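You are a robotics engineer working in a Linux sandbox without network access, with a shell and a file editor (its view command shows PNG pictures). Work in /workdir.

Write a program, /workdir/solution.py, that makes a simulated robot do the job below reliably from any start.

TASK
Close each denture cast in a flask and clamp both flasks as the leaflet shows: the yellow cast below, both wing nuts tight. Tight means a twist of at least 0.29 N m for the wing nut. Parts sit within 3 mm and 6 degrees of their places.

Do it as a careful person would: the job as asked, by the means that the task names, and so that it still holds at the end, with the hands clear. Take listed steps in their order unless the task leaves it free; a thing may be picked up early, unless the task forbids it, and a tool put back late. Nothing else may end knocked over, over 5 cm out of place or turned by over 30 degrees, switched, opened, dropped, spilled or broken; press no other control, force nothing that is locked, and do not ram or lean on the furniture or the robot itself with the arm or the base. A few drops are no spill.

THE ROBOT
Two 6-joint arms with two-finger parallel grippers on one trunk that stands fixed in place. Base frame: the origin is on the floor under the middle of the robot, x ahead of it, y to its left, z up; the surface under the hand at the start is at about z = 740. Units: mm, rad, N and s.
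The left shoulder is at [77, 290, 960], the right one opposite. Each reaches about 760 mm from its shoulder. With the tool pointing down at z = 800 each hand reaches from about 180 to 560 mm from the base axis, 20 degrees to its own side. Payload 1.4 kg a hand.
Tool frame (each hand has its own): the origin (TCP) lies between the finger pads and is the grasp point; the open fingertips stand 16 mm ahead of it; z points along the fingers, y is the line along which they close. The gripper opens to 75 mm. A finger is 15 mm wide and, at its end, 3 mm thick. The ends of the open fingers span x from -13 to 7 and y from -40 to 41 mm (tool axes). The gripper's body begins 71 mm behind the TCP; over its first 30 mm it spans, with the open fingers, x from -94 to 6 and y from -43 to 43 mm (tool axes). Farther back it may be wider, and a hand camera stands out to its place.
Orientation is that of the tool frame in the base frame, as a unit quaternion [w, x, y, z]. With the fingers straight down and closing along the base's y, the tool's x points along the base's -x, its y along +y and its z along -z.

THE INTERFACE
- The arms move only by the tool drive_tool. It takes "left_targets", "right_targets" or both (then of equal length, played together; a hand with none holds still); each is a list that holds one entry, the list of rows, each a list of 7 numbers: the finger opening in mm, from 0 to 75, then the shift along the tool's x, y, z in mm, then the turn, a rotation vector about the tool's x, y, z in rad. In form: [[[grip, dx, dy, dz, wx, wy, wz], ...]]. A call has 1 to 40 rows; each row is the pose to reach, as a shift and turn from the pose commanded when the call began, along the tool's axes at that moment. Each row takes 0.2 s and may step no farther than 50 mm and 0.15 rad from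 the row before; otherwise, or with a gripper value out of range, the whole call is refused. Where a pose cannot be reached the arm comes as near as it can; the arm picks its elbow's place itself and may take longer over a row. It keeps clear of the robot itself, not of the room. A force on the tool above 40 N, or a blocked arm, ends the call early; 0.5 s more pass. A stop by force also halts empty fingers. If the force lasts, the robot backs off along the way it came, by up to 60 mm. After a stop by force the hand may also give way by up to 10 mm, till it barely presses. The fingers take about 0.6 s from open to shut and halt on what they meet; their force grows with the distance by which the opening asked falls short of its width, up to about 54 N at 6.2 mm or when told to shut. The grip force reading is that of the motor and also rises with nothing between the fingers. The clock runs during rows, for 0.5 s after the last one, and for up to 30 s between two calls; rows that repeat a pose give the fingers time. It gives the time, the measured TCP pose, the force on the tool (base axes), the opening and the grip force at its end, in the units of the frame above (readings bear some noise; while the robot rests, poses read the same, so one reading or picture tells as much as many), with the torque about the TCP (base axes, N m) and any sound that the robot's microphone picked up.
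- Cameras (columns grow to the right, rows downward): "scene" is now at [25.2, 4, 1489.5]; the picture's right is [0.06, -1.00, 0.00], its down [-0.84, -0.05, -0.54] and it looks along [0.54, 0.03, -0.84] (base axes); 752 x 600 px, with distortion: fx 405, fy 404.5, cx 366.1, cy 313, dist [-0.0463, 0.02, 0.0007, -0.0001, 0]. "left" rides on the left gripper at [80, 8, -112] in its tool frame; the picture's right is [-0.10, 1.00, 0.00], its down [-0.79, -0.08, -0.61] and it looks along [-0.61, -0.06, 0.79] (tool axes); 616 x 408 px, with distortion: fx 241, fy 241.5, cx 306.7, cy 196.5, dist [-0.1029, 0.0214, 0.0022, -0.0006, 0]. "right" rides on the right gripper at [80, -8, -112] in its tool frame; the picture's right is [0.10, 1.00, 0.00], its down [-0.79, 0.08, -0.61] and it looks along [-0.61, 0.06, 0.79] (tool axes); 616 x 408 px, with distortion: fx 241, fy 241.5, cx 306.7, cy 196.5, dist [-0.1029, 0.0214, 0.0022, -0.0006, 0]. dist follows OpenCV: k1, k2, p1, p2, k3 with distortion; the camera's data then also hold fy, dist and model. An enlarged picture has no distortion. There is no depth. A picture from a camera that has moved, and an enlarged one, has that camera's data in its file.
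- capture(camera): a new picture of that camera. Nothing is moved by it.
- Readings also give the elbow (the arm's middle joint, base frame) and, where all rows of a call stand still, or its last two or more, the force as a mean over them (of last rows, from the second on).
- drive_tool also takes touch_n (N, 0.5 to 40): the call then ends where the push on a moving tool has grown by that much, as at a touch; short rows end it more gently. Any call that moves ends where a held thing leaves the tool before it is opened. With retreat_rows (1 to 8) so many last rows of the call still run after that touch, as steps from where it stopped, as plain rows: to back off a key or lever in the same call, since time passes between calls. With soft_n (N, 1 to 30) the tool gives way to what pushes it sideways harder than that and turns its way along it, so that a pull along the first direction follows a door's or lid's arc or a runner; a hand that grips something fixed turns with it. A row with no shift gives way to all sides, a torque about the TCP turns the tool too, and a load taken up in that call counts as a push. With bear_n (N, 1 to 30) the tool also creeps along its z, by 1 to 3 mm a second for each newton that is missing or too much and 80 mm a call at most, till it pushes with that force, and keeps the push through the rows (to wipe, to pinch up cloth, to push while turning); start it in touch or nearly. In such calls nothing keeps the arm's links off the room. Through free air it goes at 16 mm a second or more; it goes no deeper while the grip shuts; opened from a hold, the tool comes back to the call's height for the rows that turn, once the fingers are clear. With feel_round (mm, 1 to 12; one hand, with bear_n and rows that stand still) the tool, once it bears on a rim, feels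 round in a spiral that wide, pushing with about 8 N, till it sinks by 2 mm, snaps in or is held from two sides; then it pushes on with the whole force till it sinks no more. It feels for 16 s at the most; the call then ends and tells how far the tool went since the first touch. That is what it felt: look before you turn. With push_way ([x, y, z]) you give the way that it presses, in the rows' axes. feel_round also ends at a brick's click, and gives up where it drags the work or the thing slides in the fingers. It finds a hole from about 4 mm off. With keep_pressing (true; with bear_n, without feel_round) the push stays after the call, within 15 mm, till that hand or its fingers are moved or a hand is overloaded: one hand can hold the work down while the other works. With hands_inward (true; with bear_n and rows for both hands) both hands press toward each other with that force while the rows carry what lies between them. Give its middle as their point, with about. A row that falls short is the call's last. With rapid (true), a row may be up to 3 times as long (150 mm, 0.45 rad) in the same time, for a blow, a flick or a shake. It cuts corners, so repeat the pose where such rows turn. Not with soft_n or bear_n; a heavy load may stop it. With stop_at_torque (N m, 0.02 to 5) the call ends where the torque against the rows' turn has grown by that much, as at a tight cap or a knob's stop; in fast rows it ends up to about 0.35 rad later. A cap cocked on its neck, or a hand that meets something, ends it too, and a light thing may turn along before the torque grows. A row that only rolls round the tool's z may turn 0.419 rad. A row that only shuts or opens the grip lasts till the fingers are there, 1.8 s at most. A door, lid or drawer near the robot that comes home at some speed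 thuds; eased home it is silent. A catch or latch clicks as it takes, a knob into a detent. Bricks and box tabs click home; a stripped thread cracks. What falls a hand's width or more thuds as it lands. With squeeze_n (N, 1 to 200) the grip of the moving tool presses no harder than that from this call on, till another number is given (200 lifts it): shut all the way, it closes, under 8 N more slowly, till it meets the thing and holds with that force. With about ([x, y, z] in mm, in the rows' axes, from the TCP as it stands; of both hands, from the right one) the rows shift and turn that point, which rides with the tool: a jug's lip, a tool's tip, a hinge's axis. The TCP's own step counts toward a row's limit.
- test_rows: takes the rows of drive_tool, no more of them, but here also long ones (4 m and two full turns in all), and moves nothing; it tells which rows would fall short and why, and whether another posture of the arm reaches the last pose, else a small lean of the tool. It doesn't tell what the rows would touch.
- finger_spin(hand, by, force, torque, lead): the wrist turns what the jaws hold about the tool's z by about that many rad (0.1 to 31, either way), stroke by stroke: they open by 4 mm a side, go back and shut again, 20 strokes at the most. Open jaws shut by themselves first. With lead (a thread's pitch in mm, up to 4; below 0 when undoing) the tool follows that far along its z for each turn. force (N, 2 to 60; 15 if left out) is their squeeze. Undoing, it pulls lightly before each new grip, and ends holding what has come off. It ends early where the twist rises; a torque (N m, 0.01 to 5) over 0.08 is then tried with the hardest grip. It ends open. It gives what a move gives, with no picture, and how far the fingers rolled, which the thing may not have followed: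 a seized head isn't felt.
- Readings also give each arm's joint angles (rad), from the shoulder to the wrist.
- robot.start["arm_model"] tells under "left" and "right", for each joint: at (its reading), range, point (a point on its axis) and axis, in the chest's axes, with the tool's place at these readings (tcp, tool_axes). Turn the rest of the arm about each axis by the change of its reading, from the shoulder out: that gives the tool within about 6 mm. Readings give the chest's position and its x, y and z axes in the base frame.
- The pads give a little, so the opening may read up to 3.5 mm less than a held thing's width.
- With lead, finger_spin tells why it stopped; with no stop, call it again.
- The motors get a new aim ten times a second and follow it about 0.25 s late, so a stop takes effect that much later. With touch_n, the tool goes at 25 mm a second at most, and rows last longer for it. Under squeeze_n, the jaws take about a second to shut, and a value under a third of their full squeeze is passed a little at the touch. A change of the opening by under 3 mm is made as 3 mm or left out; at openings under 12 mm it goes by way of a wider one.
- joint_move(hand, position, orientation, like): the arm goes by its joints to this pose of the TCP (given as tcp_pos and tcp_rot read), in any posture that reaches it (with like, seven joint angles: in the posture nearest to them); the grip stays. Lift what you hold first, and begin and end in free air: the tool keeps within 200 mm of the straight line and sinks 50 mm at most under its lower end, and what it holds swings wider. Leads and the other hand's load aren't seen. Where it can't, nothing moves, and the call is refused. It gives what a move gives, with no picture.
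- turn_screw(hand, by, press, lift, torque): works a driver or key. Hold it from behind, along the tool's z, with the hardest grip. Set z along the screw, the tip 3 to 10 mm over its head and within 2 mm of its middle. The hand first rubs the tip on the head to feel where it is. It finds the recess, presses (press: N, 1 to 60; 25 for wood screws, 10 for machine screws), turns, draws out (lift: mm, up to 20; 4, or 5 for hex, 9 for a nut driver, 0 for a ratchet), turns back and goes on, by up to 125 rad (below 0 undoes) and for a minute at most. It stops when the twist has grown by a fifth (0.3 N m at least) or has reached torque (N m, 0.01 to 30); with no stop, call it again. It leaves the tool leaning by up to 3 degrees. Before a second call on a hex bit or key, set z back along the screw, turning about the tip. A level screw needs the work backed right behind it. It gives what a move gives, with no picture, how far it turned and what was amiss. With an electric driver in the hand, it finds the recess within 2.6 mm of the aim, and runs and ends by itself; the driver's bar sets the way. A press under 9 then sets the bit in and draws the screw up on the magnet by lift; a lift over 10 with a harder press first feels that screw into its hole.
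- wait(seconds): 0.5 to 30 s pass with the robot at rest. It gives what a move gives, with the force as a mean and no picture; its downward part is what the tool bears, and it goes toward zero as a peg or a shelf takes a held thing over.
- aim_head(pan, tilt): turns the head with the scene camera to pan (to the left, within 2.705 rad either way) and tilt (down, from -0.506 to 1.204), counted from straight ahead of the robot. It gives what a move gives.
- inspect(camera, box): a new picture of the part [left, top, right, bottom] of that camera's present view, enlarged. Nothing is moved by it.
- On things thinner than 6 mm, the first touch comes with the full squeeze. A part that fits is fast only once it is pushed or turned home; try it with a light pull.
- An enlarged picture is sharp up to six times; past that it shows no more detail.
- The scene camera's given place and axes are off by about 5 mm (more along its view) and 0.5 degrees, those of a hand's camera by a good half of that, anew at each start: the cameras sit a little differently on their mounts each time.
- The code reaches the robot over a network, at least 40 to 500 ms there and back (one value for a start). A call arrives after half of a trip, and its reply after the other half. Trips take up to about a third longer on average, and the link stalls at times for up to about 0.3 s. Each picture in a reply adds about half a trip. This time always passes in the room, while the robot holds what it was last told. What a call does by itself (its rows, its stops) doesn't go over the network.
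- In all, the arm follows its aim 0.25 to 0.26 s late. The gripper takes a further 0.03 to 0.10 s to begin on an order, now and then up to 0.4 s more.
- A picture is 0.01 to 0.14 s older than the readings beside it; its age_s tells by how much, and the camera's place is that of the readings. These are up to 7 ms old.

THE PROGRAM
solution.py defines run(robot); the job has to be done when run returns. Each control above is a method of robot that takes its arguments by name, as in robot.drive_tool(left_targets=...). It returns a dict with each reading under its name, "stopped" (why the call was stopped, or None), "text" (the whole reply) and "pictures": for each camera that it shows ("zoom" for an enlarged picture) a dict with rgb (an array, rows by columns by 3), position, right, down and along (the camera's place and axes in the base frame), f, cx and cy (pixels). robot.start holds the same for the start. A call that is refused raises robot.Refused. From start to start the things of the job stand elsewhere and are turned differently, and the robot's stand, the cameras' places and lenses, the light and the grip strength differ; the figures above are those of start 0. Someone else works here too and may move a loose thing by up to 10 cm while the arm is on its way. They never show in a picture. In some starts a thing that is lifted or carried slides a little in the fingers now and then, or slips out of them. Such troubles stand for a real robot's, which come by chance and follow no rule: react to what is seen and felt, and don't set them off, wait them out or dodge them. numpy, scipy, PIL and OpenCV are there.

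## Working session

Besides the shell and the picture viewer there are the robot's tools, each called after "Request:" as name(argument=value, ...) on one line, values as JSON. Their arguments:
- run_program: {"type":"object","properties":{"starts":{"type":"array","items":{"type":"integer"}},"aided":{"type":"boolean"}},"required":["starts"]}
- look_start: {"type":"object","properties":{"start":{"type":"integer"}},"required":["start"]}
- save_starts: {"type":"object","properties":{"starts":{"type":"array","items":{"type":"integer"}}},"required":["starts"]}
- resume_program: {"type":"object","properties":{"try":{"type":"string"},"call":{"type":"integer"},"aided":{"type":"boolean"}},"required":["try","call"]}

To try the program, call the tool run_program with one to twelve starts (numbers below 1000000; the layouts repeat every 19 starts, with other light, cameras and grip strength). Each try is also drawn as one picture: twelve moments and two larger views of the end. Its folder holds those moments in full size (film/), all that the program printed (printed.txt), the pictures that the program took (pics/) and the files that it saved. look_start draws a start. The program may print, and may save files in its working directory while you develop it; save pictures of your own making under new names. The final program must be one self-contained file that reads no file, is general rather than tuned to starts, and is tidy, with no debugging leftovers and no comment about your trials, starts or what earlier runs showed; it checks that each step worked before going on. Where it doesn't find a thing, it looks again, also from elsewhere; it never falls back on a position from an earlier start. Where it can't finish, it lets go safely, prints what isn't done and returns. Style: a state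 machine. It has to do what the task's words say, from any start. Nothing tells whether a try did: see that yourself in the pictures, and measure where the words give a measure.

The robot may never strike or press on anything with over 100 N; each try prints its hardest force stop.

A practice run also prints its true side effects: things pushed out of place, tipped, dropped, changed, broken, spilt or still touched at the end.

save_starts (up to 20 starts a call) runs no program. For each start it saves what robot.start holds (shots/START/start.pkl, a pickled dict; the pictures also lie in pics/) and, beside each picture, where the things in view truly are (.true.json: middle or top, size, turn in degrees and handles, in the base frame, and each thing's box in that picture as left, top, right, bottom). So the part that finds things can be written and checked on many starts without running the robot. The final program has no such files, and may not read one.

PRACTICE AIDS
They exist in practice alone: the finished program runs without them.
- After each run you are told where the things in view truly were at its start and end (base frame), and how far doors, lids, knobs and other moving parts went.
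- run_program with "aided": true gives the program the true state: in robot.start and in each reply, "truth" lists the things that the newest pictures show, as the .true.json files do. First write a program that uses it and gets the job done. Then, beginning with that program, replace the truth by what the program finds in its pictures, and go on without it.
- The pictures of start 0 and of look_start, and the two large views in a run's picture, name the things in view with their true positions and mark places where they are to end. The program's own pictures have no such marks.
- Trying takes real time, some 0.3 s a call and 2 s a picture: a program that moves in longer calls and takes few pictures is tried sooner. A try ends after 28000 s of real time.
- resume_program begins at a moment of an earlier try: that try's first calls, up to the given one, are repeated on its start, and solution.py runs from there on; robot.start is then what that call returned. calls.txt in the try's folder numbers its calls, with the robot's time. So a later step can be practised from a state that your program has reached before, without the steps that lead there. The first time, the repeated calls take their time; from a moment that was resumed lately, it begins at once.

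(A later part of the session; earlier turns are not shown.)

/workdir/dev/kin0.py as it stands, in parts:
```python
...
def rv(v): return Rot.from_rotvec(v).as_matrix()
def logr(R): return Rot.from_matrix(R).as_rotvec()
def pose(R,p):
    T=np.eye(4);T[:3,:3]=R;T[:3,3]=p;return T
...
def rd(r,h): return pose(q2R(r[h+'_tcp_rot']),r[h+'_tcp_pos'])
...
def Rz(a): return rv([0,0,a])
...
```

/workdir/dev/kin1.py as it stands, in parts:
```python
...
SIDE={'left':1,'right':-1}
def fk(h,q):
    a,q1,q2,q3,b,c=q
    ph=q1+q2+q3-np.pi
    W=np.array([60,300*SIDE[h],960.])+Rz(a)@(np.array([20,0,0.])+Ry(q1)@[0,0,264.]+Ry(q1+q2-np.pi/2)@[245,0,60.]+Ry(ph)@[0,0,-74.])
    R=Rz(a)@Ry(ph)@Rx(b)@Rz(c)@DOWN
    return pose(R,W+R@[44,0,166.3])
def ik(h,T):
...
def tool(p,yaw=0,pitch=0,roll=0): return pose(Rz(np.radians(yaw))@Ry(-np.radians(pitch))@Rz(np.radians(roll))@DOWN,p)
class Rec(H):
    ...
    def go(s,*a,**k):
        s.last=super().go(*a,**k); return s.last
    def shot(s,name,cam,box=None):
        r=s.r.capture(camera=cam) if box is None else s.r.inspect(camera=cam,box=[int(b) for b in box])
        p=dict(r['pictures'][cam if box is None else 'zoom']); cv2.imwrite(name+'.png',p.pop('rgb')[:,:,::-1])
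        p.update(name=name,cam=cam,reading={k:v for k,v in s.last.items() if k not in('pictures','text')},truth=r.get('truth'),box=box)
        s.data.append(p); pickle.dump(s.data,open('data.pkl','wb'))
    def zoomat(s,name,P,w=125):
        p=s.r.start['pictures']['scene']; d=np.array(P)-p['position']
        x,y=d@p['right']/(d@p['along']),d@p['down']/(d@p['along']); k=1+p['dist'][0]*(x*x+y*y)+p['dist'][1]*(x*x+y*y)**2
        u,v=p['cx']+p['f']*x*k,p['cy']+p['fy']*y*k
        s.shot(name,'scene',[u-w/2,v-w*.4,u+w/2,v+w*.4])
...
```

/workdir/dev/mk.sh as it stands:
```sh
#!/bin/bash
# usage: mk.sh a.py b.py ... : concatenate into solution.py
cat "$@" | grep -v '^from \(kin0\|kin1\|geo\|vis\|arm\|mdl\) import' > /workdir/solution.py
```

Request:
run_program(starts=[7], aided=true)

```text
start 7: the program ran to its end; ended at 92 s after 78 calls; force stops 0; side effects: none; picture: runs/005_start7/film.png
truly, at the start (base frame, mm): flask clamp middle [512.0, -34.0, 838.0], turned -70.0 degrees; flask bottom middle [354.0, 243.0, 753.0], turned -10.0 degrees; yellow denture cast middle [394.0, -383.0, 753.0], turned 165.0 degrees; flask ring middle [461.0, 411.0, 756.0], turned -180.0 degrees; flask lid middle [398.0, -230.0, 745.0], turned -90.0 degrees; flask bottom middle [540.0, 135.0, 753.0], turned 172.0 degrees; blue denture cast middle [534.0, -384.0, 753.0], turned 177.0 degrees; flask ring middle [551.0, 284.0, 756.0], turned 96.0 degrees; flask lid middle [499.0, -250.0, 745.0], turned -90.0 degrees; pressure plate middle [374.0, -83.0, 745.0], turned -91.0 degrees; red yoke middle [627.0, -312.0, 746.0], turned 100.0 degrees; green spring middle [555.0, 412.0, 755.0], turned 171.0 degrees; green spring middle [407.0, 137.0, 755.0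], turned -74.0 degrees; wing nut middle [736.0, 247.0, 751.0], turned 52.0 degrees; wing nut middle [710.0, 88.0, 751.0], turned 92.0 degrees
truly, at the end (base frame, mm): flask clamp middle [509.0, -45.0, 838.0], turned -63.0 degrees; flask bottom middle [354.0, 243.0, 753.0], turned -10.0 degrees; yellow denture cast middle [356.0, -450.0, 753.0], turned 169.0 degrees; flask ring middle [461.0, 411.0, 756.0], turned -180.0 degrees; flask lid middle [398.0, -230.0, 745.0], turned -90.0 degrees; flask bottom middle [540.0, 135.0, 753.0], turned 172.0 degrees; blue denture cast middle [534.0, -384.0, 753.0], turned 177.0 degrees; flask ring middle [551.0, 284.0, 756.0], turned 96.0 degrees; flask lid middle [499.0, -250.0, 745.0], turned -90.0 degrees; pressure plate middle [374.0, -83.0, 745.0], turned -91.0 degrees; red yoke middle [627.0, -312.0, 746.0], turned 100.0 degrees; green spring middle [555.0, 412.0, 755.0], turned 171.0 degrees; green spring middle [407.0, 137.0, 755.0], turned -74.0 degrees; wing nut middle [736.0, 247.0, 751.0], turned 52.0 degrees; wing nut middle [710.0, 88.0, 751.0], turned 92.0 degrees; leaflet middle [864.0, -18.0, 873.0], turned -92.0 degrees
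real 0.8 t 50.7 err [-4.6 -4.   9. ] [0.23 0.69 0.11] F [-1.7, 0.1, 1.8] None []
go right 6 real 1.3 t 53.8 err [ 0.3 -1.7  6. ] [ 0.46 -1.03  1.15] F [-4.1, -1.0, 0.1] None []
go right 6 real 1.4 t 57.0 err [2.  0.7 5.6] [ 1.37 -1.15  1.15] F [-3.1, -3.2, 0.7] None []
go right 6 real 1.4 t 60.2 err [-7.7 -2.5 -7.2] [-1.66  2.62 -1.88] F [2.9, 1.7, -0.8] None []
go right 3 real 1.2 t 61.7 err [-6.  -2.3  4.9] [-1.05  1.16 -0.57] F [-0.8, 0.2, 2.2] None []
go right 6 real 1.4 t 64.9 err [ 4.  -1.  16.7] [ 0.55 -2.35 -0.77] F [-8.0, -4.1, 3.3] None []
go right 1 real 1.3 t 67.5 err [ 2.7  3.9 16.4] [ 0.69 -2.29  0.53] F [-9.2, -2.9, 4.8] None []
40.2 50.8
go right 3 real 1.2 t 68.9 err [-3.   7.  17.4] [-0.01 -1.7   1.05] F [-11.8, -2.5, 5.0] None []
[-0.1, -0.68, -0.03]
go right 3 real 1.2 t 70.4 err [-5.8 12.7 18.7] [ 0.15 -1.49  1.52] F [-12.5, -1.4, 6.0] None []
[-0.19, -0.69, -0.17]
go right 3 real 1.5 t 71.9 err [-8.4 18.  19.1] [ 0.55 -1.37  2.44] F [-12.5, -1.4, 5.7] None []
[-0.34, -0.66, -0.17]
go right 3 real 1.2 t 73.4 err [-10.8  24.7  19.6] [ 1.38 -0.81  2.89] F [-13.1, 1.1, 5.4] None []
[-0.38, -0.64, -0.22]
go right 3 real 1.2 t 74.8 err [-13.   30.4  19.5] [ 1.81 -0.69  3.7 ] F [-14.0, 1.4, 5.4] None []
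[-0.45, -0.56, -0.21]
go right 3 real 1.2 t 76.3 err [-15.1  36.1  19.3] [ 2.14 -0.47  4.73] F [-12.7, 2.0, 6.1] None []
[-0.57, -0.59, -0.22]
go right 3 real 1.4 t 77.8 err [-17.6  41.6  18.6] [ 2.26 -0.27  5.66] F [-13.1, 3.5, 5.5] None []
[-0.66, -0.54, -0.16]
go right 3 real 1.1 t 79.2 err [-19.1  45.9  17.5] [ 2.59 -0.01  6.31] F [-13.3, 4.4, 3.3] None []
[-0.7, -0.56, -0.14]
go right 2 real 1.3 t 81.1 err [-18.6  46.   11.6] [ 2.61 -0.12  6.3 ] F [-12.5, 4.9, 2.1] None []
[-0.68, -0.77, -0.21]
go right 2 real 1.1 t 82.4 err [-18.6  46.    5.9] [2.66 0.   6.45] F [-10.5, 4.7, -1.2] None []
[-0.51, -0.73, -0.17]
go right 2 real 1.4 t 83.6 err [-19.8  45.8   0.5] [2.56 0.46 6.46] F [-9.1, 5.5, -2.0] None []
[-0.45, -0.79, -0.12]
go right 2 real 1.2 t 84.9 err [-20.5  45.5  -5. ] [2.46 0.92 6.48] F [-8.9, 5.1, -1.4] None []
[-0.44, -0.79, -0.11]
go right 2 real 1.1 t 86.2 err [-21.9  45.  -10.5] [2.35 1.42 6.46] F [-8.6, 6.8, -1.6] None []
[-0.39, -0.77, -0.08]
go right 6 real 1.7 t 88.8 err [-21.8  44.5  18.8] [2.36 1.53 6.37] F [-9.2, 5.9, 4.3] None []
go right 1 real 1.5 t 90.1 err [-14.1  36.4  18.9] [2.1  0.29 5.78] F [-9.0, 3.6, 3.6] None []
go right 5 real 1.7 t 92.0 err [ 0.4  2.1 -7.1] [-0.17  1.38  0.99] F [4.6, 1.3, 0.5] None []
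```

```bash
cd /workdir/dev; cat > mont.py <<'E'
import sys,cv2,numpy as np
# mont.py out cols width files...
out,cols,w=sys.argv[1],int(sys.argv[2]),int(sys.argv[3]); ims=[]
for f in sys.argv[4:]:
    im=cv2.imread(f); im=cv2.resize(im,(w,int(im.shape[0]*w/im.shape[1])),interpolation=cv2.INTER_AREA if w<im.shape[1] else cv2.INTER_CUBIC)
    cv2.putText(im,f.split('/')[-1][:-4],(4,14),0,0.5,(255,0,255),1); ims.append(im)
h=max(i.shape[0] for i in ims); ims=[np.pad(i,((0,h-i.shape[0]),(0,0),(0,0))) for i in ims]
while len(ims)%cols: ims.append(np.zeros_like(ims[0]))
cv2.imwrite(out,np.vstack([np.hstack(ims[i:i+cols]) for i in range(0,len(ims),cols)]))
E
R=../runs/005_start7; python3 mont.py ../m1.png 3 600 $R/g1.png $R/g2.png $R/g3.png $R/h_clamp.png $R/h_clamp2.png $R/s_after.png;  python3 mont.py ../m2.png 3 616 $R/h_bottom.png $R/h_bottom2.png $R/h_closed.png $R/h_ring.png $R/h_spring.png $R/h_nut.png $R/h_cast.png $R/h_lid.png $R/h_plate.png; grep '^go' $R/printed.txt | head -16
```

```text
go left 10 real 1.9 t 12.0 err [-10.9   3.    3. ] [ 0.34  1.83 -1.15] F [-3.4, 1.3, 0.6] None []
go left 2 real 0.9 t 14.4 err [-10.9  -1.6   3. ] [0.34 1.6  0.  ] F [-3.0, 0.7, 0.3] None []
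go left 14 real 2.2 t 19.7 err [ 5.7 -3.4 -4.8] [ 0.08 -0.73 -2.27] F [4.4, -0.2, -0.9] None []
go left 27 real 3.6 t 26.7 err [-5.4  3.  -6.3] [0.73 2.35 2.59] F [4.3, -1.2, -1.0] None []
go left 14 real 2.2 t 32.1 err [4.  1.3 6.1] [ 0.92 -1.6  -1.26] F [-4.7, -1.8, -0.4] None []
go left 4 real 1.1 t 35.1 err [-0.2  7.  14.5] [ 1.31 -0.06  0.04] F [0.7, 1.6, 1.3] None []
go left 10 real 1.9 t 39.3 err [3.3 0.1 5.3] [-0.64 -1.69 -0.84] F [-4.2, 0.5, -0.2] None []
go left 8 real 1.6 t 42.9 err [-10.5  -2.9  -0.5] [ 0.35  2.2  -1.52] F [-4.8, 1.3, 1.1] None []
go left 11 real 1.8 t 47.1 err [  2.4  -1.7 -18.9] [0.46 0.92 0.69] F [0.2, -0.1, -2.4] None []
go right 7 real 1.5 t 49.4 err [-11.1  -0.9   4. ] [0.34 1.83 0.69] F [-2.6, 0.6, 0.7] None []
go right 2 real 0.8 t 50.7 err [-4.6 -4.   9. ] [0.23 0.69 0.11] F [-1.7, 0.1, 1.8] None []
go right 6 real 1.3 t 53.8 err [ 0.3 -1.7  6. ] [ 0.46 -1.03  1.15] F [-4.1, -1.0, 0.1] None []
go right 6 real 1.4 t 57.0 err [2.  0.7 5.6] [ 1.37 -1.15  1.15] F [-3.1, -3.2, 0.7] None []
go right 6 real 1.4 t 60.2 err [-7.7 -2.5 -7.2] [-1.66  2.62 -1.88] F [2.9, 1.7, -0.8] None []
go right 3 real 1.2 t 61.7 err [-6.  -2.3  4.9] [-1.05  1.16 -0.57] F [-0.8, 0.2, 2.2] None []
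go right 6 real 1.4 t 64.9 err [ 4.  -1.  16.7] [ 0.55 -2.35 -0.77] F [-8.0, -4.1, 3.3] None []
```

View /workdir/m1.png

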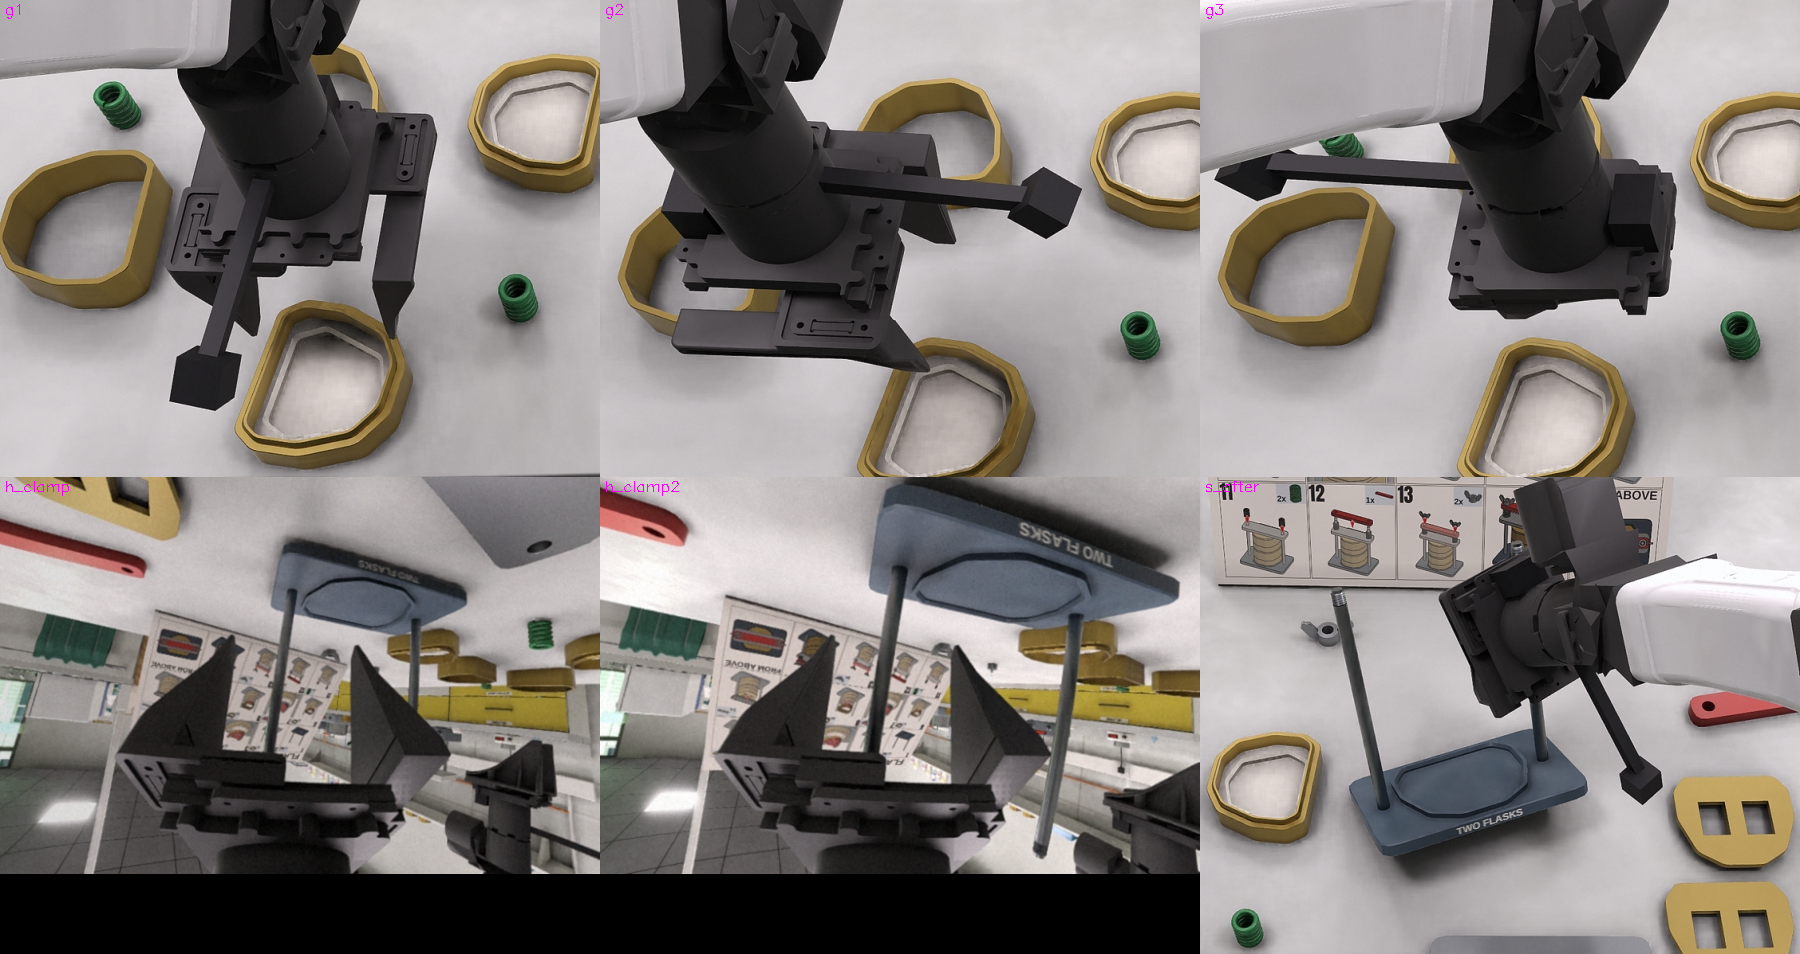

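View /workdir/m2.png

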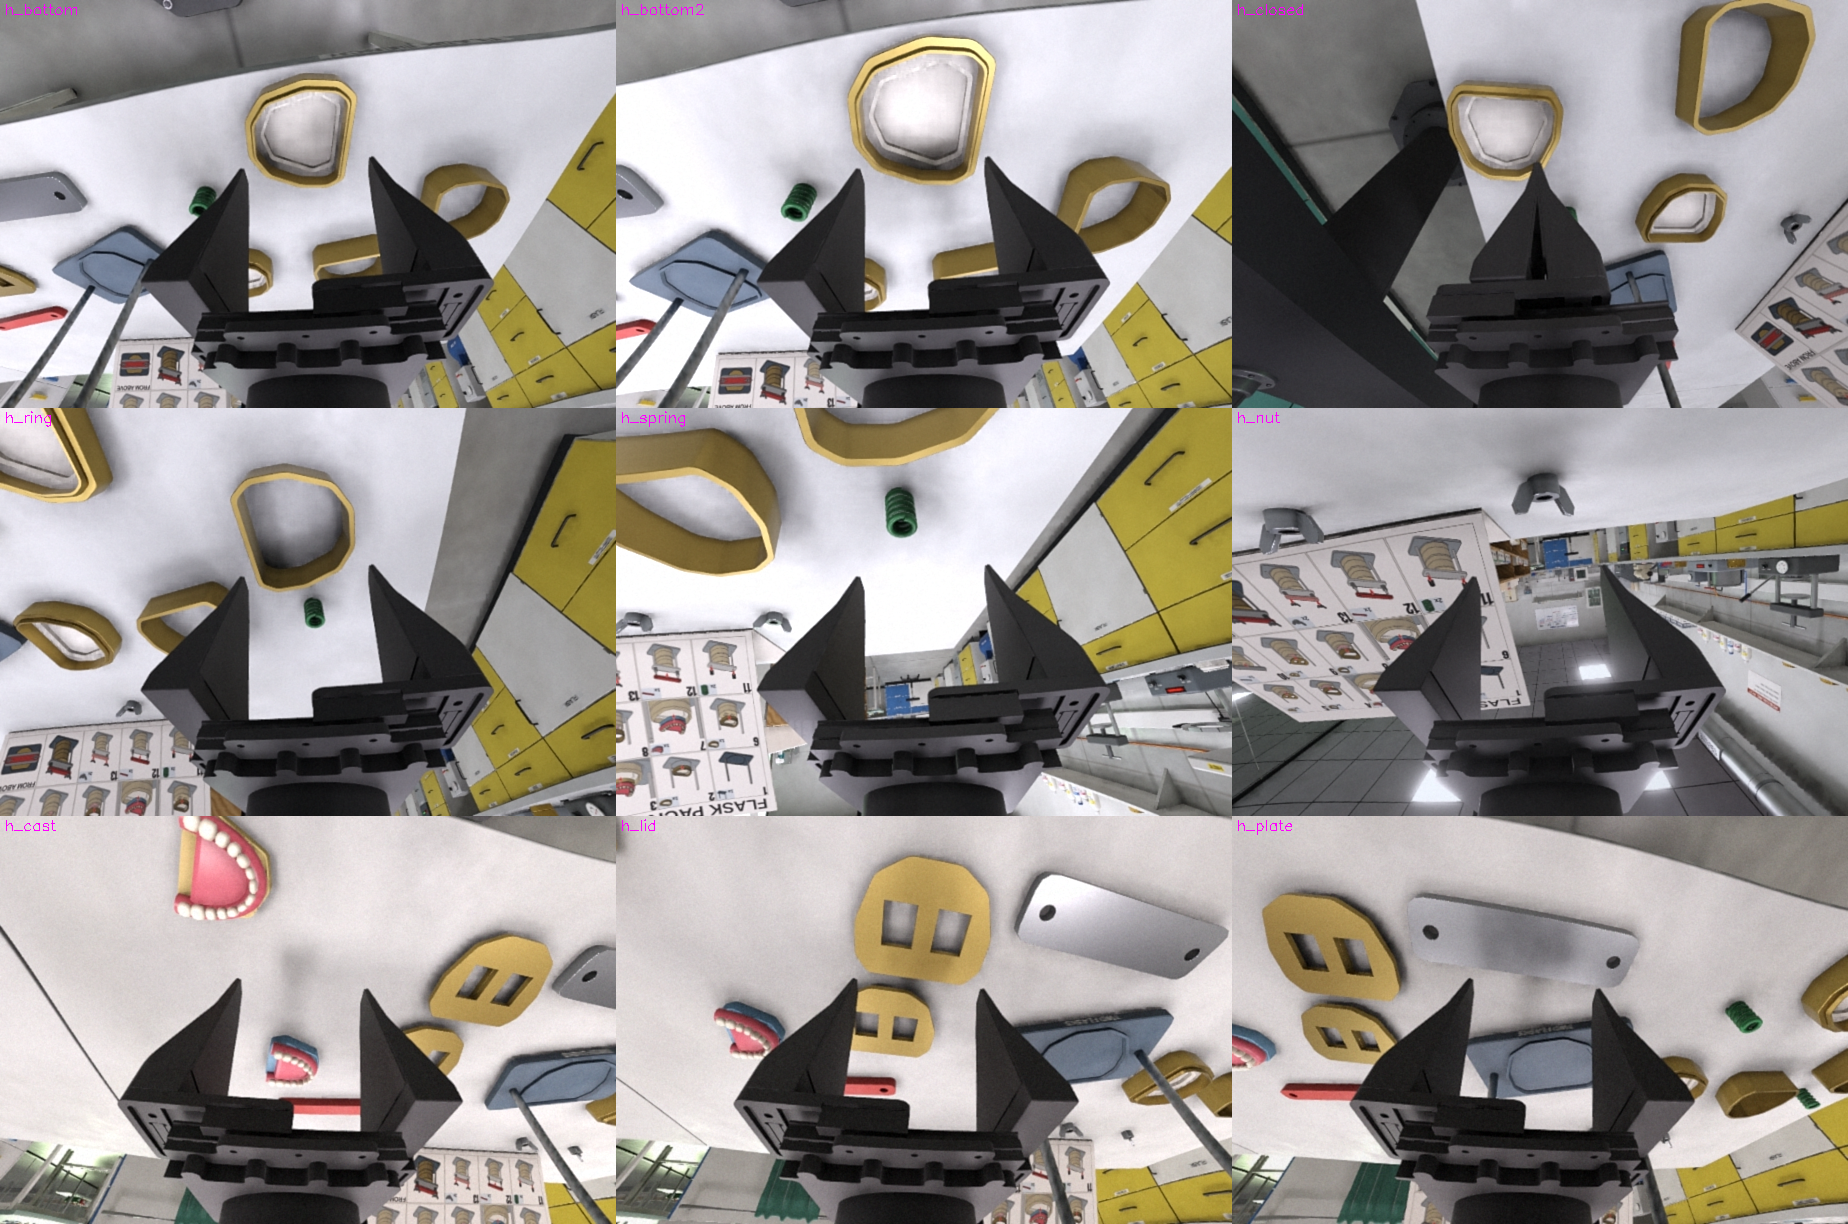

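```bash
cd /workdir/dev; cat >> kin1.py <<'E'
LO=np.array([-2.5,-1.5,0.3,-1.536,-1.536,-2.059]);HI=np.array([2.5,2.05,3.05,1.536,1.536,2.059])
def margin(q): return -9 if q is None else min((q-LO).min(),(HI-q).min())
def jgo(m,h,T,g=None):
    if g is not None: m.g[h]=g
    q0,q1=ik(h,m.cmd[h]),ik(h,T); n=max(1,math.ceil(np.abs(q1-q0).max()/0.06))
    Ts=[fk(h,q0+(q1-q0)*k/n) for k in range(1,n+1)]
    for i in range(0,n,40):
        rows=[]
        for X in Ts[i:i+40]:
            D=np.linalg.inv(m.cmd[h])@X; rows.append([float(v) for v in (m.g[h],*D[:3,3],*logr(D[:3,:3]))])
        m.last=m.r.drive_tool(**{h+'_targets':[rows]}); m.cmd[h]=X
    print('jgo',np.round(rd(m.last,h)[:3,3]-T[:3,3],1),m.last['stopped'])
def two(m,TL,TR,g,n):
    kw={}
    for h,T in(('left',TL),('right',TR)):
        D=np.linalg.inv(m.cmd[h])@T; w=logr(D[:3,:3]); m.cmd[h]=T; m.g[h]=g
        kw[h+'_targets']=[[[float(v) for v in(g,*(D[:3,3]*k/n),*(w*k/n))] for k in range(1,n+1)]]
    r=m.last=m.r.drive_tool(**kw)
    print('two',[(np.round(rd(r,h)[:3,3]-m.cmd[h][:3,3],1),r[h+'_ft_force'],r[h+'_opening']) for h in SIDE],r['stopped'])
E
cat > t2.py <<'E'
from kin1 import *
C=np.array([25,0,1490.]);P=np.array([450,60,990.]);ray=(P-C)/np.linalg.norm(P-C)
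for ax in range(3):
  for sg in(1,-1):
    best=[]
    u=np.cross(ray,[0,1,0]);u/=np.linalg.norm(u)
    for a in range(0,360,5):
        e=[0,0,0];e[ax]=sg*ray;e[(ax+1)%3]=rv(ray*np.radians(a))@u;e[(ax+2)%3]=np.cross(e[ax],e[(ax+1)%3])
        R=np.array(e).T;T=pose(R,P-R@[-30,0,-60]);q=ik('left',T);best.append((margin(q),a,q))
    b=max(best,key=lambda x:x[0]);print(ax,sg,round(b[0],2),list(np.round(b[2],3).tolist()) if b[2] is not None else None)
for h,T in [('right',tool([534.6,-96,830],25,72)),('left',tool([489.4,28,830],-32,72)),('right',tool([460,-96,830],25,72)),('right',tool([380,-66,830],36,72)),('left',tool([380,66,830],-36,72))]:
    print(h,np.round(ik(h,T),2) if ik(h,T) is not None else None)
E
python3 t2.py
```

```text
0 1 0.44 [-0.354, 0.508, 2.136, -1.046, -1.091, -0.734]
0 -1 0.31 [-0.322, 0.75, 1.318, 0.981, -1.226, 1.035]
1 1 0.42 [-0.332, 0.559, 2.053, -1.013, -1.114, 0.836]
1 -1 -0.03 [-0.397, 0.662, 2.217, -1.543, -0.834, -2.09]
2 1 0.99 [-0.634, 0.413, 1.636, 0.541, 0.473, 1.055]
2 -1 -9 None
right [ 0.39  0.66  2.23 -1.    0.04  0.01]
left [-0.57  0.65  2.26 -1.03  0.01  0.  ]
right [ 0.49  0.54  2.53 -1.18 -0.05 -0.02]
right [ 0.63  0.47  2.74 -1.33 -0.   -0.  ]
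left [-0.63  0.47  2.74 -1.33  0.    0.  ]
```

```bash
cd /workdir/dev; cat > e2.py <<'E'
def run(robot):
    m=Rec(robot)
    P=[450,60,990.]
    jgo(m,'left',tool([400,250,980],-10,20))
    for n,q in [('z',[-0.634, 0.413, 1.636, 0.541, 0.473, 1.055]),('xm',[-0.322, 0.75, 1.318, 0.981, -1.226, 1.035]),('y',[-0.332, 0.559, 2.053, -1.013, -1.114, 0.836]),('x',[-0.354, 0.508, 2.136, -1.046, -1.091, -0.734])]:
        T=fk('left',q)
        if n=='xm': T[2,3]+=20
        jgo(m,'left',T,75); m.zoomat('g_'+n,P,190)
        if n in 'xy':
            m.go('left',T,g=0,hold=2); m.zoomat('g0_'+n,P,190)
            for b in ([240,120,380,215],): m.shot('fc_'+n,'left',b)
    jgo(m,'left',tool([400,200,900],-32,72),75)
    A=np.array([489.4,28,830]);B=np.array([534.6,-96,830])
    def back(T,d): return T@pose(np.eye(3),[0,0,-d])
    jgo(m,'right',tool([400,-200,900],25,72),75)
    TL,TR=tool(A,-32,72),tool(B,25,72)
    two(m,back(TL,50),back(TR,50),50,8); m.shot('l0','left'); m.shot('r0','right')
    two(m,back(TL,-3),back(TR,-3),50,8); m.shot('l1','left'); m.shot('r1','right')
    two(m,back(TL,-3),back(TR,-3),0,4)
    m.zoomat('s_a',[512,-34,800],200)
    for k in range(1,5):
        d=np.array([20*k,5*k,0]);Q=Rz(np.radians(-10*k));c=np.array([512,-34,830])
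        two(m,back(tool(c+d+Q@(A-c),-32-5*k,72),-3),back(tool(c+d+Q@(B-c),25-5*k,72),-3),0,8)
    m.zoomat('s_b',[580,-34,800],200)
    two(m,m.cmd['left'],m.cmd['right'],50,4)
    two(m,back(m.cmd['left'],80),back(m.cmd['right'],80),50,6)
E
./mk.sh kin0.py kin1.py e2.py
```

```text
(no output)
```

Request:
run_program(starts=[7], aided=true)

```text
start 7: the program ran to its end; ended at 74 s after 32 calls; force stops 0; side effects: none; picture: runs/006_start7/film.png
truly, at the start (base frame, mm): flask clamp middle [512.0, -34.0, 838.0], turned -70.0 degrees; flask bottom middle [354.0, 243.0, 753.0], turned -10.0 degrees; yellow denture cast middle [394.0, -383.0, 753.0], turned 165.0 degrees; flask ring middle [461.0, 411.0, 756.0], turned -180.0 degrees; flask lid middle [398.0, -230.0, 745.0], turned -90.0 degrees; flask bottom middle [540.0, 135.0, 753.0], turned 172.0 degrees; blue denture cast middle [534.0, -384.0, 753.0], turned 177.0 degrees; flask ring middle [551.0, 284.0, 756.0], turned 96.0 degrees; flask lid middle [499.0, -250.0, 745.0], turned -90.0 degrees; pressure plate middle [374.0, -83.0, 745.0], turned -91.0 degrees; red yoke middle [627.0, -312.0, 746.0], turned 100.0 degrees; green spring middle [555.0, 412.0, 755.0], turned 171.0 degrees; green spring middle [407.0, 137.0, 755.0], turned -74.0 degrees; wing nut middle [736.0, 247.0, 751.0], turned 52.0 degrees; wing nut middle [710.0, 88.0, 751.0], turned 92.0 degrees
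truly, at the end (base frame, mm): flask clamp middle [581.0, -29.0, 838.0], turned -99.0 degrees; flask bottom middle [354.0, 243.0, 753.0], turned -10.0 degrees; yellow denture cast middle [394.0, -383.0, 753.0], turned 165.0 degrees; flask ring middle [461.0, 411.0, 756.0], turned -180.0 degrees; flask lid middle [398.0, -230.0, 745.0], turned -90.0 degrees; flask bottom middle [540.0, 135.0, 753.0], turned 172.0 degrees; blue denture cast middle [534.0, -384.0, 753.0], turned 177.0 degrees; flask ring middle [551.0, 284.0, 756.0], turned 96.0 degrees; flask lid middle [499.0, -250.0, 745.0], turned -90.0 degrees; pressure plate middle [374.0, -83.0, 745.0], turned -91.0 degrees; red yoke middle [627.0, -312.0, 746.0], turned 100.0 degrees; green spring middle [555.0, 412.0, 755.0], turned 171.0 degrees; green spring middle [407.0, 137.0, 755.0], turned -74.0 degrees; wing nut middle [736.0, 247.0, 751.0], turned 52.0 degrees; wing nut middle [710.0, 88.0, 751.0], turned 92.0 degrees; leaflet middle [864.0, -18.0, 873.0], turned -92.0 degrees
jgo [-10.7   4.4  -3.3] None
jgo [-12.8  16.4  -3.2] None
jgo [-3.  -1.2  0.7] None
jgo [ -9.1   2.9 -31.1] None
go left 1 real 1.4 t 26.5 err [ -3.2   1.7 -16.3] [ 1.17  3.68 -0.45] F [1.9, -0.7, -1.7] None []
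jgo [  1.8   3.  -14.5] None
go left 1 real 1.0 t 36.4 err [  1.4   2.9 -14.3] [ 0.73  2.71 -0.16] F [3.7, -0.2, -2.3] None []
jgo [ 3.1 -6.7  3.3] None
jgo [ 1.7 -7.2 -8.9] None
two [(array([-5.8,  4. , -2. ]), [-2.7, 2.2, 2.5], 49.8), (array([-5.6, -5.2, -2.7]), [-3.3, -2.6, 1.9], 50.1)] None
two [(array([-0.5,  0.4, 11.1]), [-2.2, 1.7, 2.6], 49.8), (array([ 1.5, -2.5, 11.3]), [-2.9, -1.5, 1.5], 50.1)] None
two [(array([ 8.3, 14.4, 10. ]), [-2.1, 7.6, 2.8], 9.6), (array([ 0.6, -0.7, 10.2]), [-2.8, -2.7, 2.8], 9.6)] None
two [(array([-5.8,  7.3,  9.4]), [-14.2, 9.9, 7.2], 9.6), (array([-1.1, -4.9, 10. ]), [-6.7, -4.5, 3.7], 9.6)] None
two [(array([-10.1,   2.3,   8.8]), [-14.7, 8.6, 8.5], 9.6), (array([ 0.4, -9.4, 10. ]), [-7.9, -6.3, 5.2], 9.6)] None
two [(array([-11.2,  -0.2,   9.9]), [-14.7, 7.8, 6.9], 9.6), (array([  2.9, -12.7,  10.9]), [-5.1, -4.8, 2.4], 9.6)] None
two [(array([-15.6,  -2.5,  11.9]), [-16.3, 9.0, 7.3], 9.6), (array([  5.3, -18.1,  12.8]), [-4.4, -5.5, 2.9], 9.6)] None
two [(array([-16.3,  -1.6,  13.2]), [-0.1, -1.1, -0.3], 49.5), (array([ 1.4, -5.7, 10.1]), [-4.1, -2.4, 2.1], 49.5)] None
two [(array([  3. ,   2.7, -19.5]), [4.9, -1.1, -2.2], 49.5), (array([  0.1,  -3.5, -16.7]), [2.2, 1.5, -2.2], 49.5)] None
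```

```bash
cd /workdir/dev; R=../runs/006_start7; python3 mont.py ../m1.png 3 640 $R/g_x.png $R/g0_x.png $R/g_y.png $R/g_xm.png $R/g_z.png $R/s_a.png
```

```text
(no output)
```

View /workdir/m1.png

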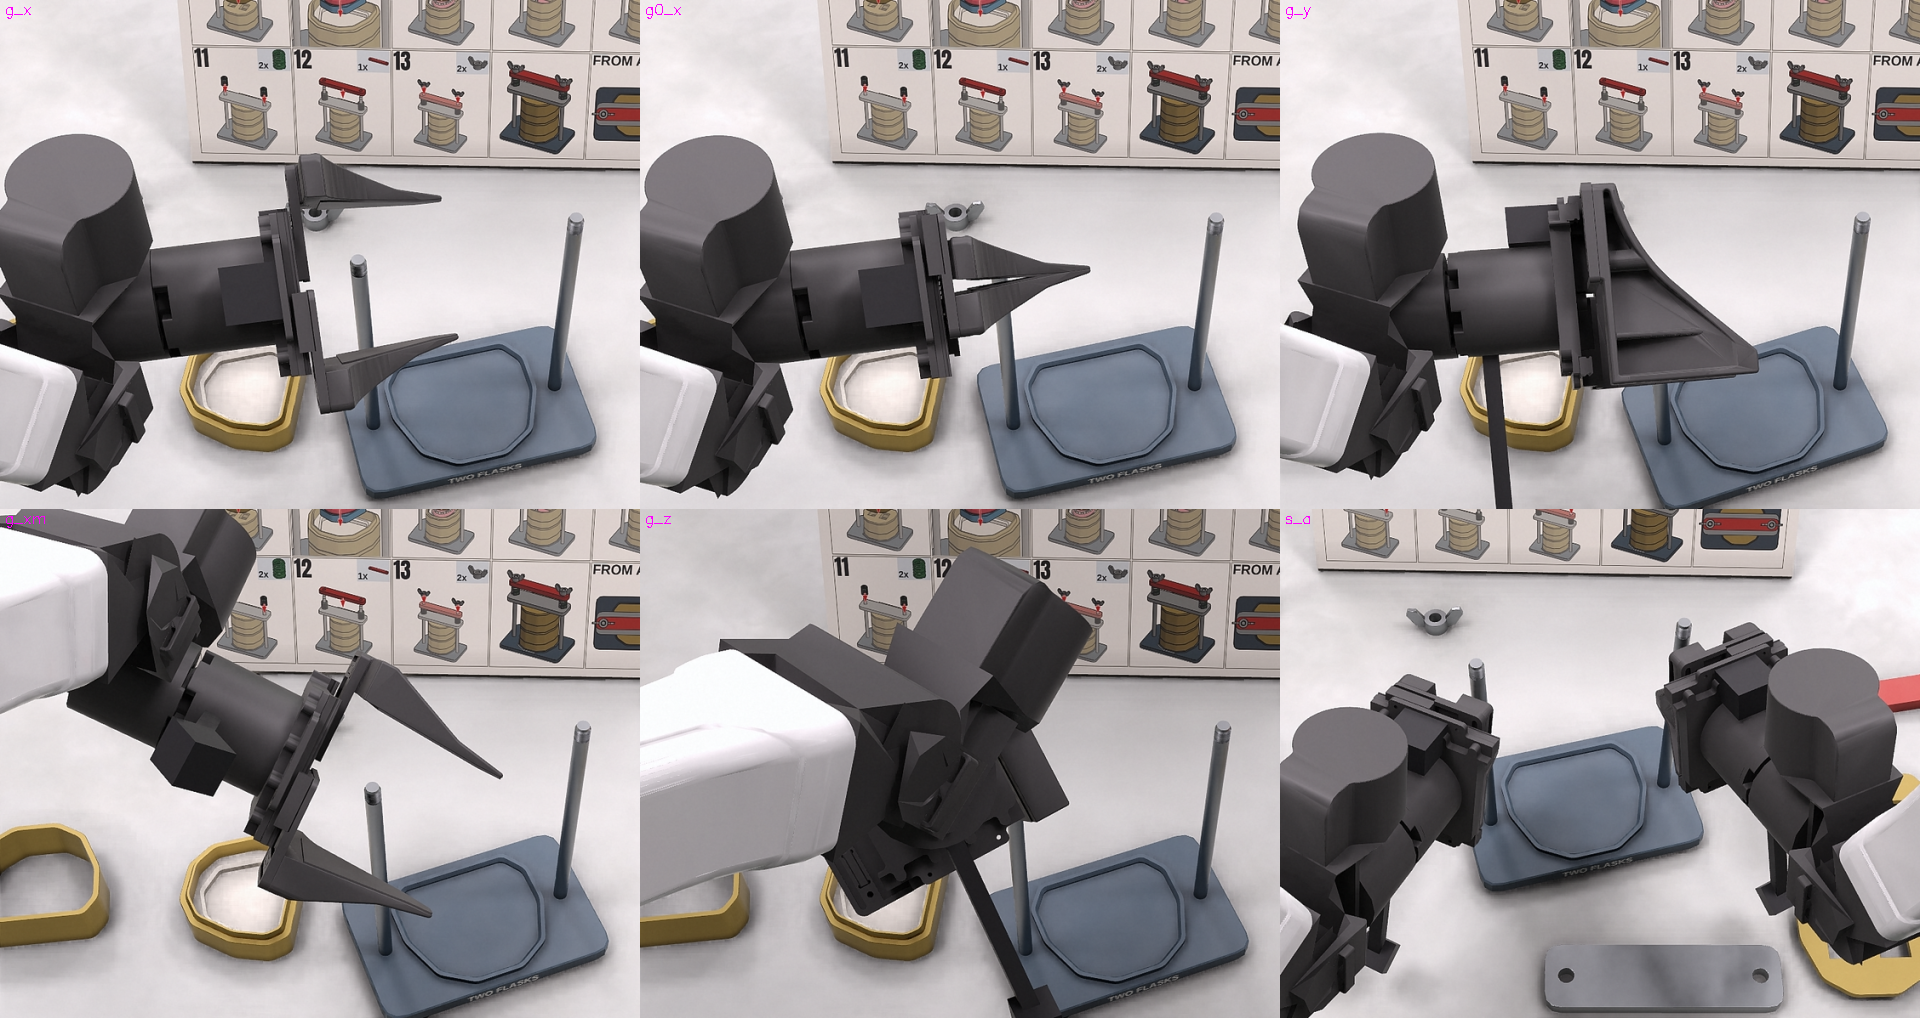

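```bash
cd /workdir/dev; cat > t3.py <<'E'
from kin1 import *
D={d['name']:d for d in pickle.load(open('../runs/006_start7/data.pkl','rb'))}
def proj(p,X):
    d=X-p['position'];z=d@p['along'];return np.stack([p['cx']+p['f']*(d@p['right'])/z,p['cy']+p['f']*(d@p['down'])/z],-1)
out=[]
for n,ax,off in[('g_y',0,-38),('g0_x',1,-20)]:
    p=D[n];T=rd(p['reading'],'left');im=cv2.imread(f'../runs/006_start7/{n}.png');im=np.clip(255*(im/255.)**0.6,0,255).astype(np.uint8)
    im=cv2.resize(im,None,fx=2,fy=2,interpolation=cv2.INTER_CUBIC)
    def P(a,z):
        v=np.zeros(3);v[ax]=a;v[1-ax]=off;v[2]=z;return tuple((proj(p,T[:3,:3]@v+T[:3,3])*2).astype(int).tolist())
    for a in range(-120,101,20):
        cv2.line(im,P(a,-220),P(a,20),(0,255,255),1);cv2.putText(im,str(a),P(a,22),0,.5,(0,0,255),2)
    for z in range(-220,21,20):
        cv2.line(im,P(-120,z),P(100,z),(0,255,255),1);cv2.putText(im,str(z),P(-100 if ax==0 else -80,z),0,.5,(0,0,255),2)
    out.append(im[250:1150,0:1250][:, :1250])
cv2.imwrite('../m1.png',cv2.resize(np.hstack(out),None,fx=.8,fy=.8,interpolation=cv2.INTER_AREA))
E
python3 t3.py
```

```text
(no output)
```

View /workdir/m1.png

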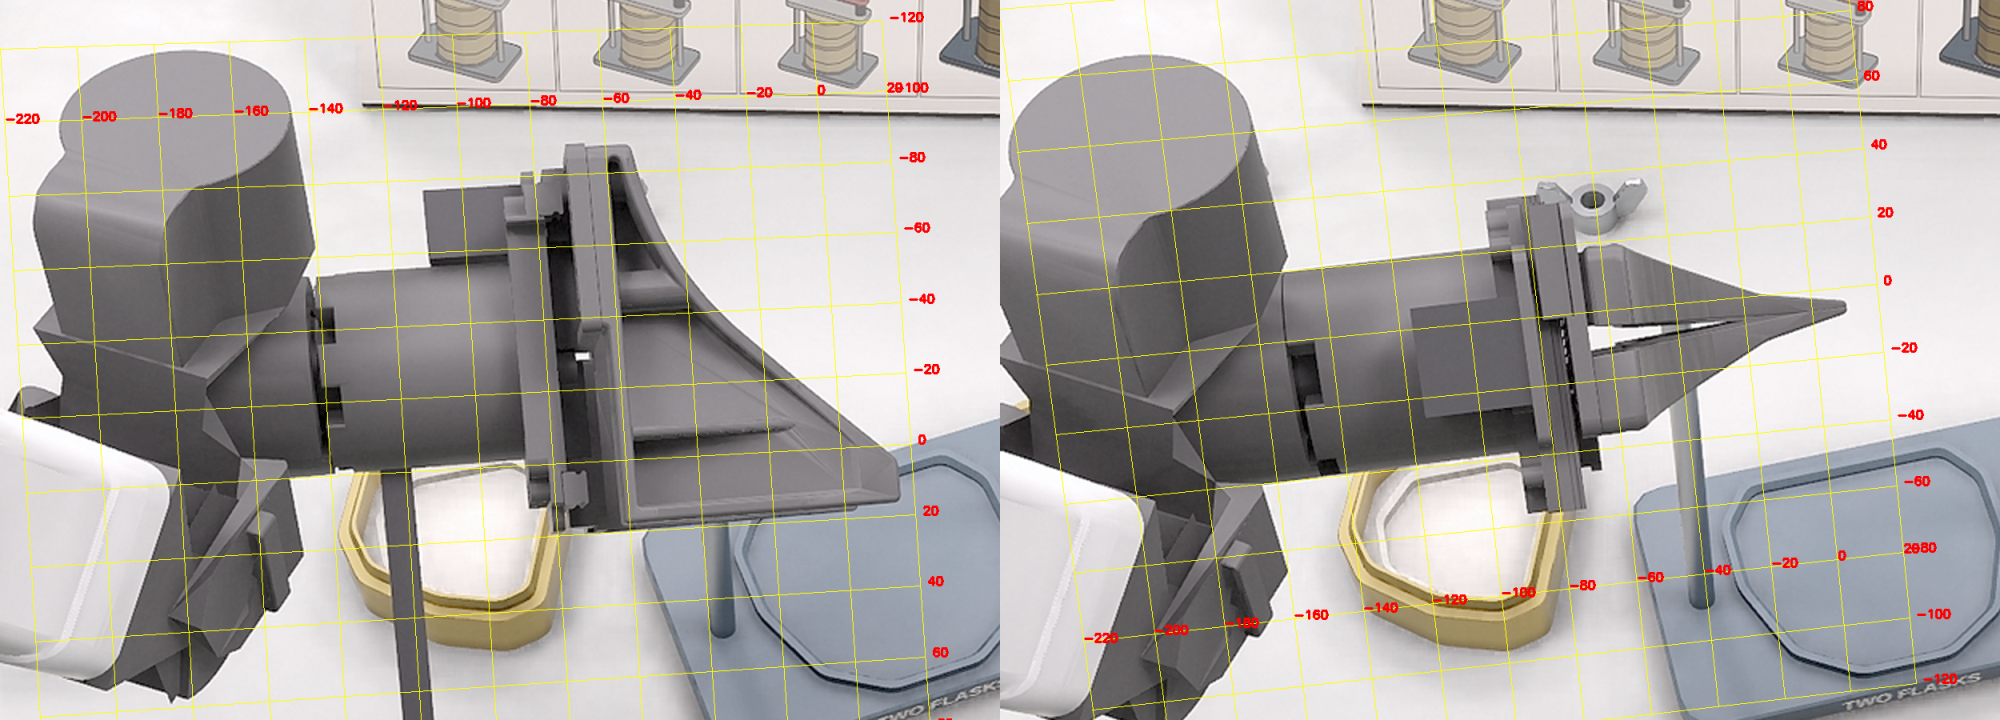

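```bash
cd /workdir/dev; cat > t4.py <<'E'
from kin1 import *
D={d['name']:d for d in pickle.load(open('../runs/005_start7/data.pkl','rb'))}
print([n for n in D if n[0]=='s'])
def proj(p,X):
    d=X-p['position'];z=d@p['along'];return np.stack([p['cx']+p['f']*(d@p['right'])/z,p['cy']+p['f']*(d@p['down'])/z],-1)
def rect(n,c,yaw,z,hx,hy,s=6):
    p=D[n];im=cv2.imread(f'../runs/005_start7/{n}.png')
    x,y=np.meshgrid(np.arange(-hx*s,hx*s)/s,-np.arange(-hy*s,hy*s)/s)
    X=np.stack([x,y,0*x],-1)@Rz(np.radians(yaw)).T+[c[0],c[1],z];u=proj(p,X).astype(np.float32)
    o=cv2.remap(im,u[...,0],u[...,1],cv2.INTER_CUBIC)
    for a in range(-90,91,10):
        for b in range(-90,91,10): cv2.circle(o,(int((hx+a)*s),int((hy-b)*s)),2 if a and b else 3,(255,0,255),-1)
    return o
a=[rect('s_flask_lid8',(499,-250),-90,751,55,52),rect('s_flask_ring7',(551,284),96,772,55,52),rect('s_flask_bottom5',(540,135),172,767,55,52)]
b=[rect('s_clamp_base',(512,-34),-70,753,55,52),rect('s_blue_denture_cast6',(534,-384),177,750,55,52),rect('s_flask_bottom1',(354,243),-10,752,55,52)]
cv2.imwrite('../m1.png',np.vstack([np.hstack(a),np.hstack(b)]))
E
python3 t4.py
```

```text
['s_clamp_base', 's_clamp_top', 's_flask_bottom1', 's_yellow_denture_cast2', 's_flask_ring3', 's_flask_lid4', 's_flask_bottom5', 's_blue_denture_cast6', 's_flask_ring7', 's_flask_lid8', 's_pressure_plate9', 's_red_yoke10', 's_green_spring11', 's_green_spring12', 's_wing_nut13', 's_wing_nut14', 's_after', 's_after2']
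```

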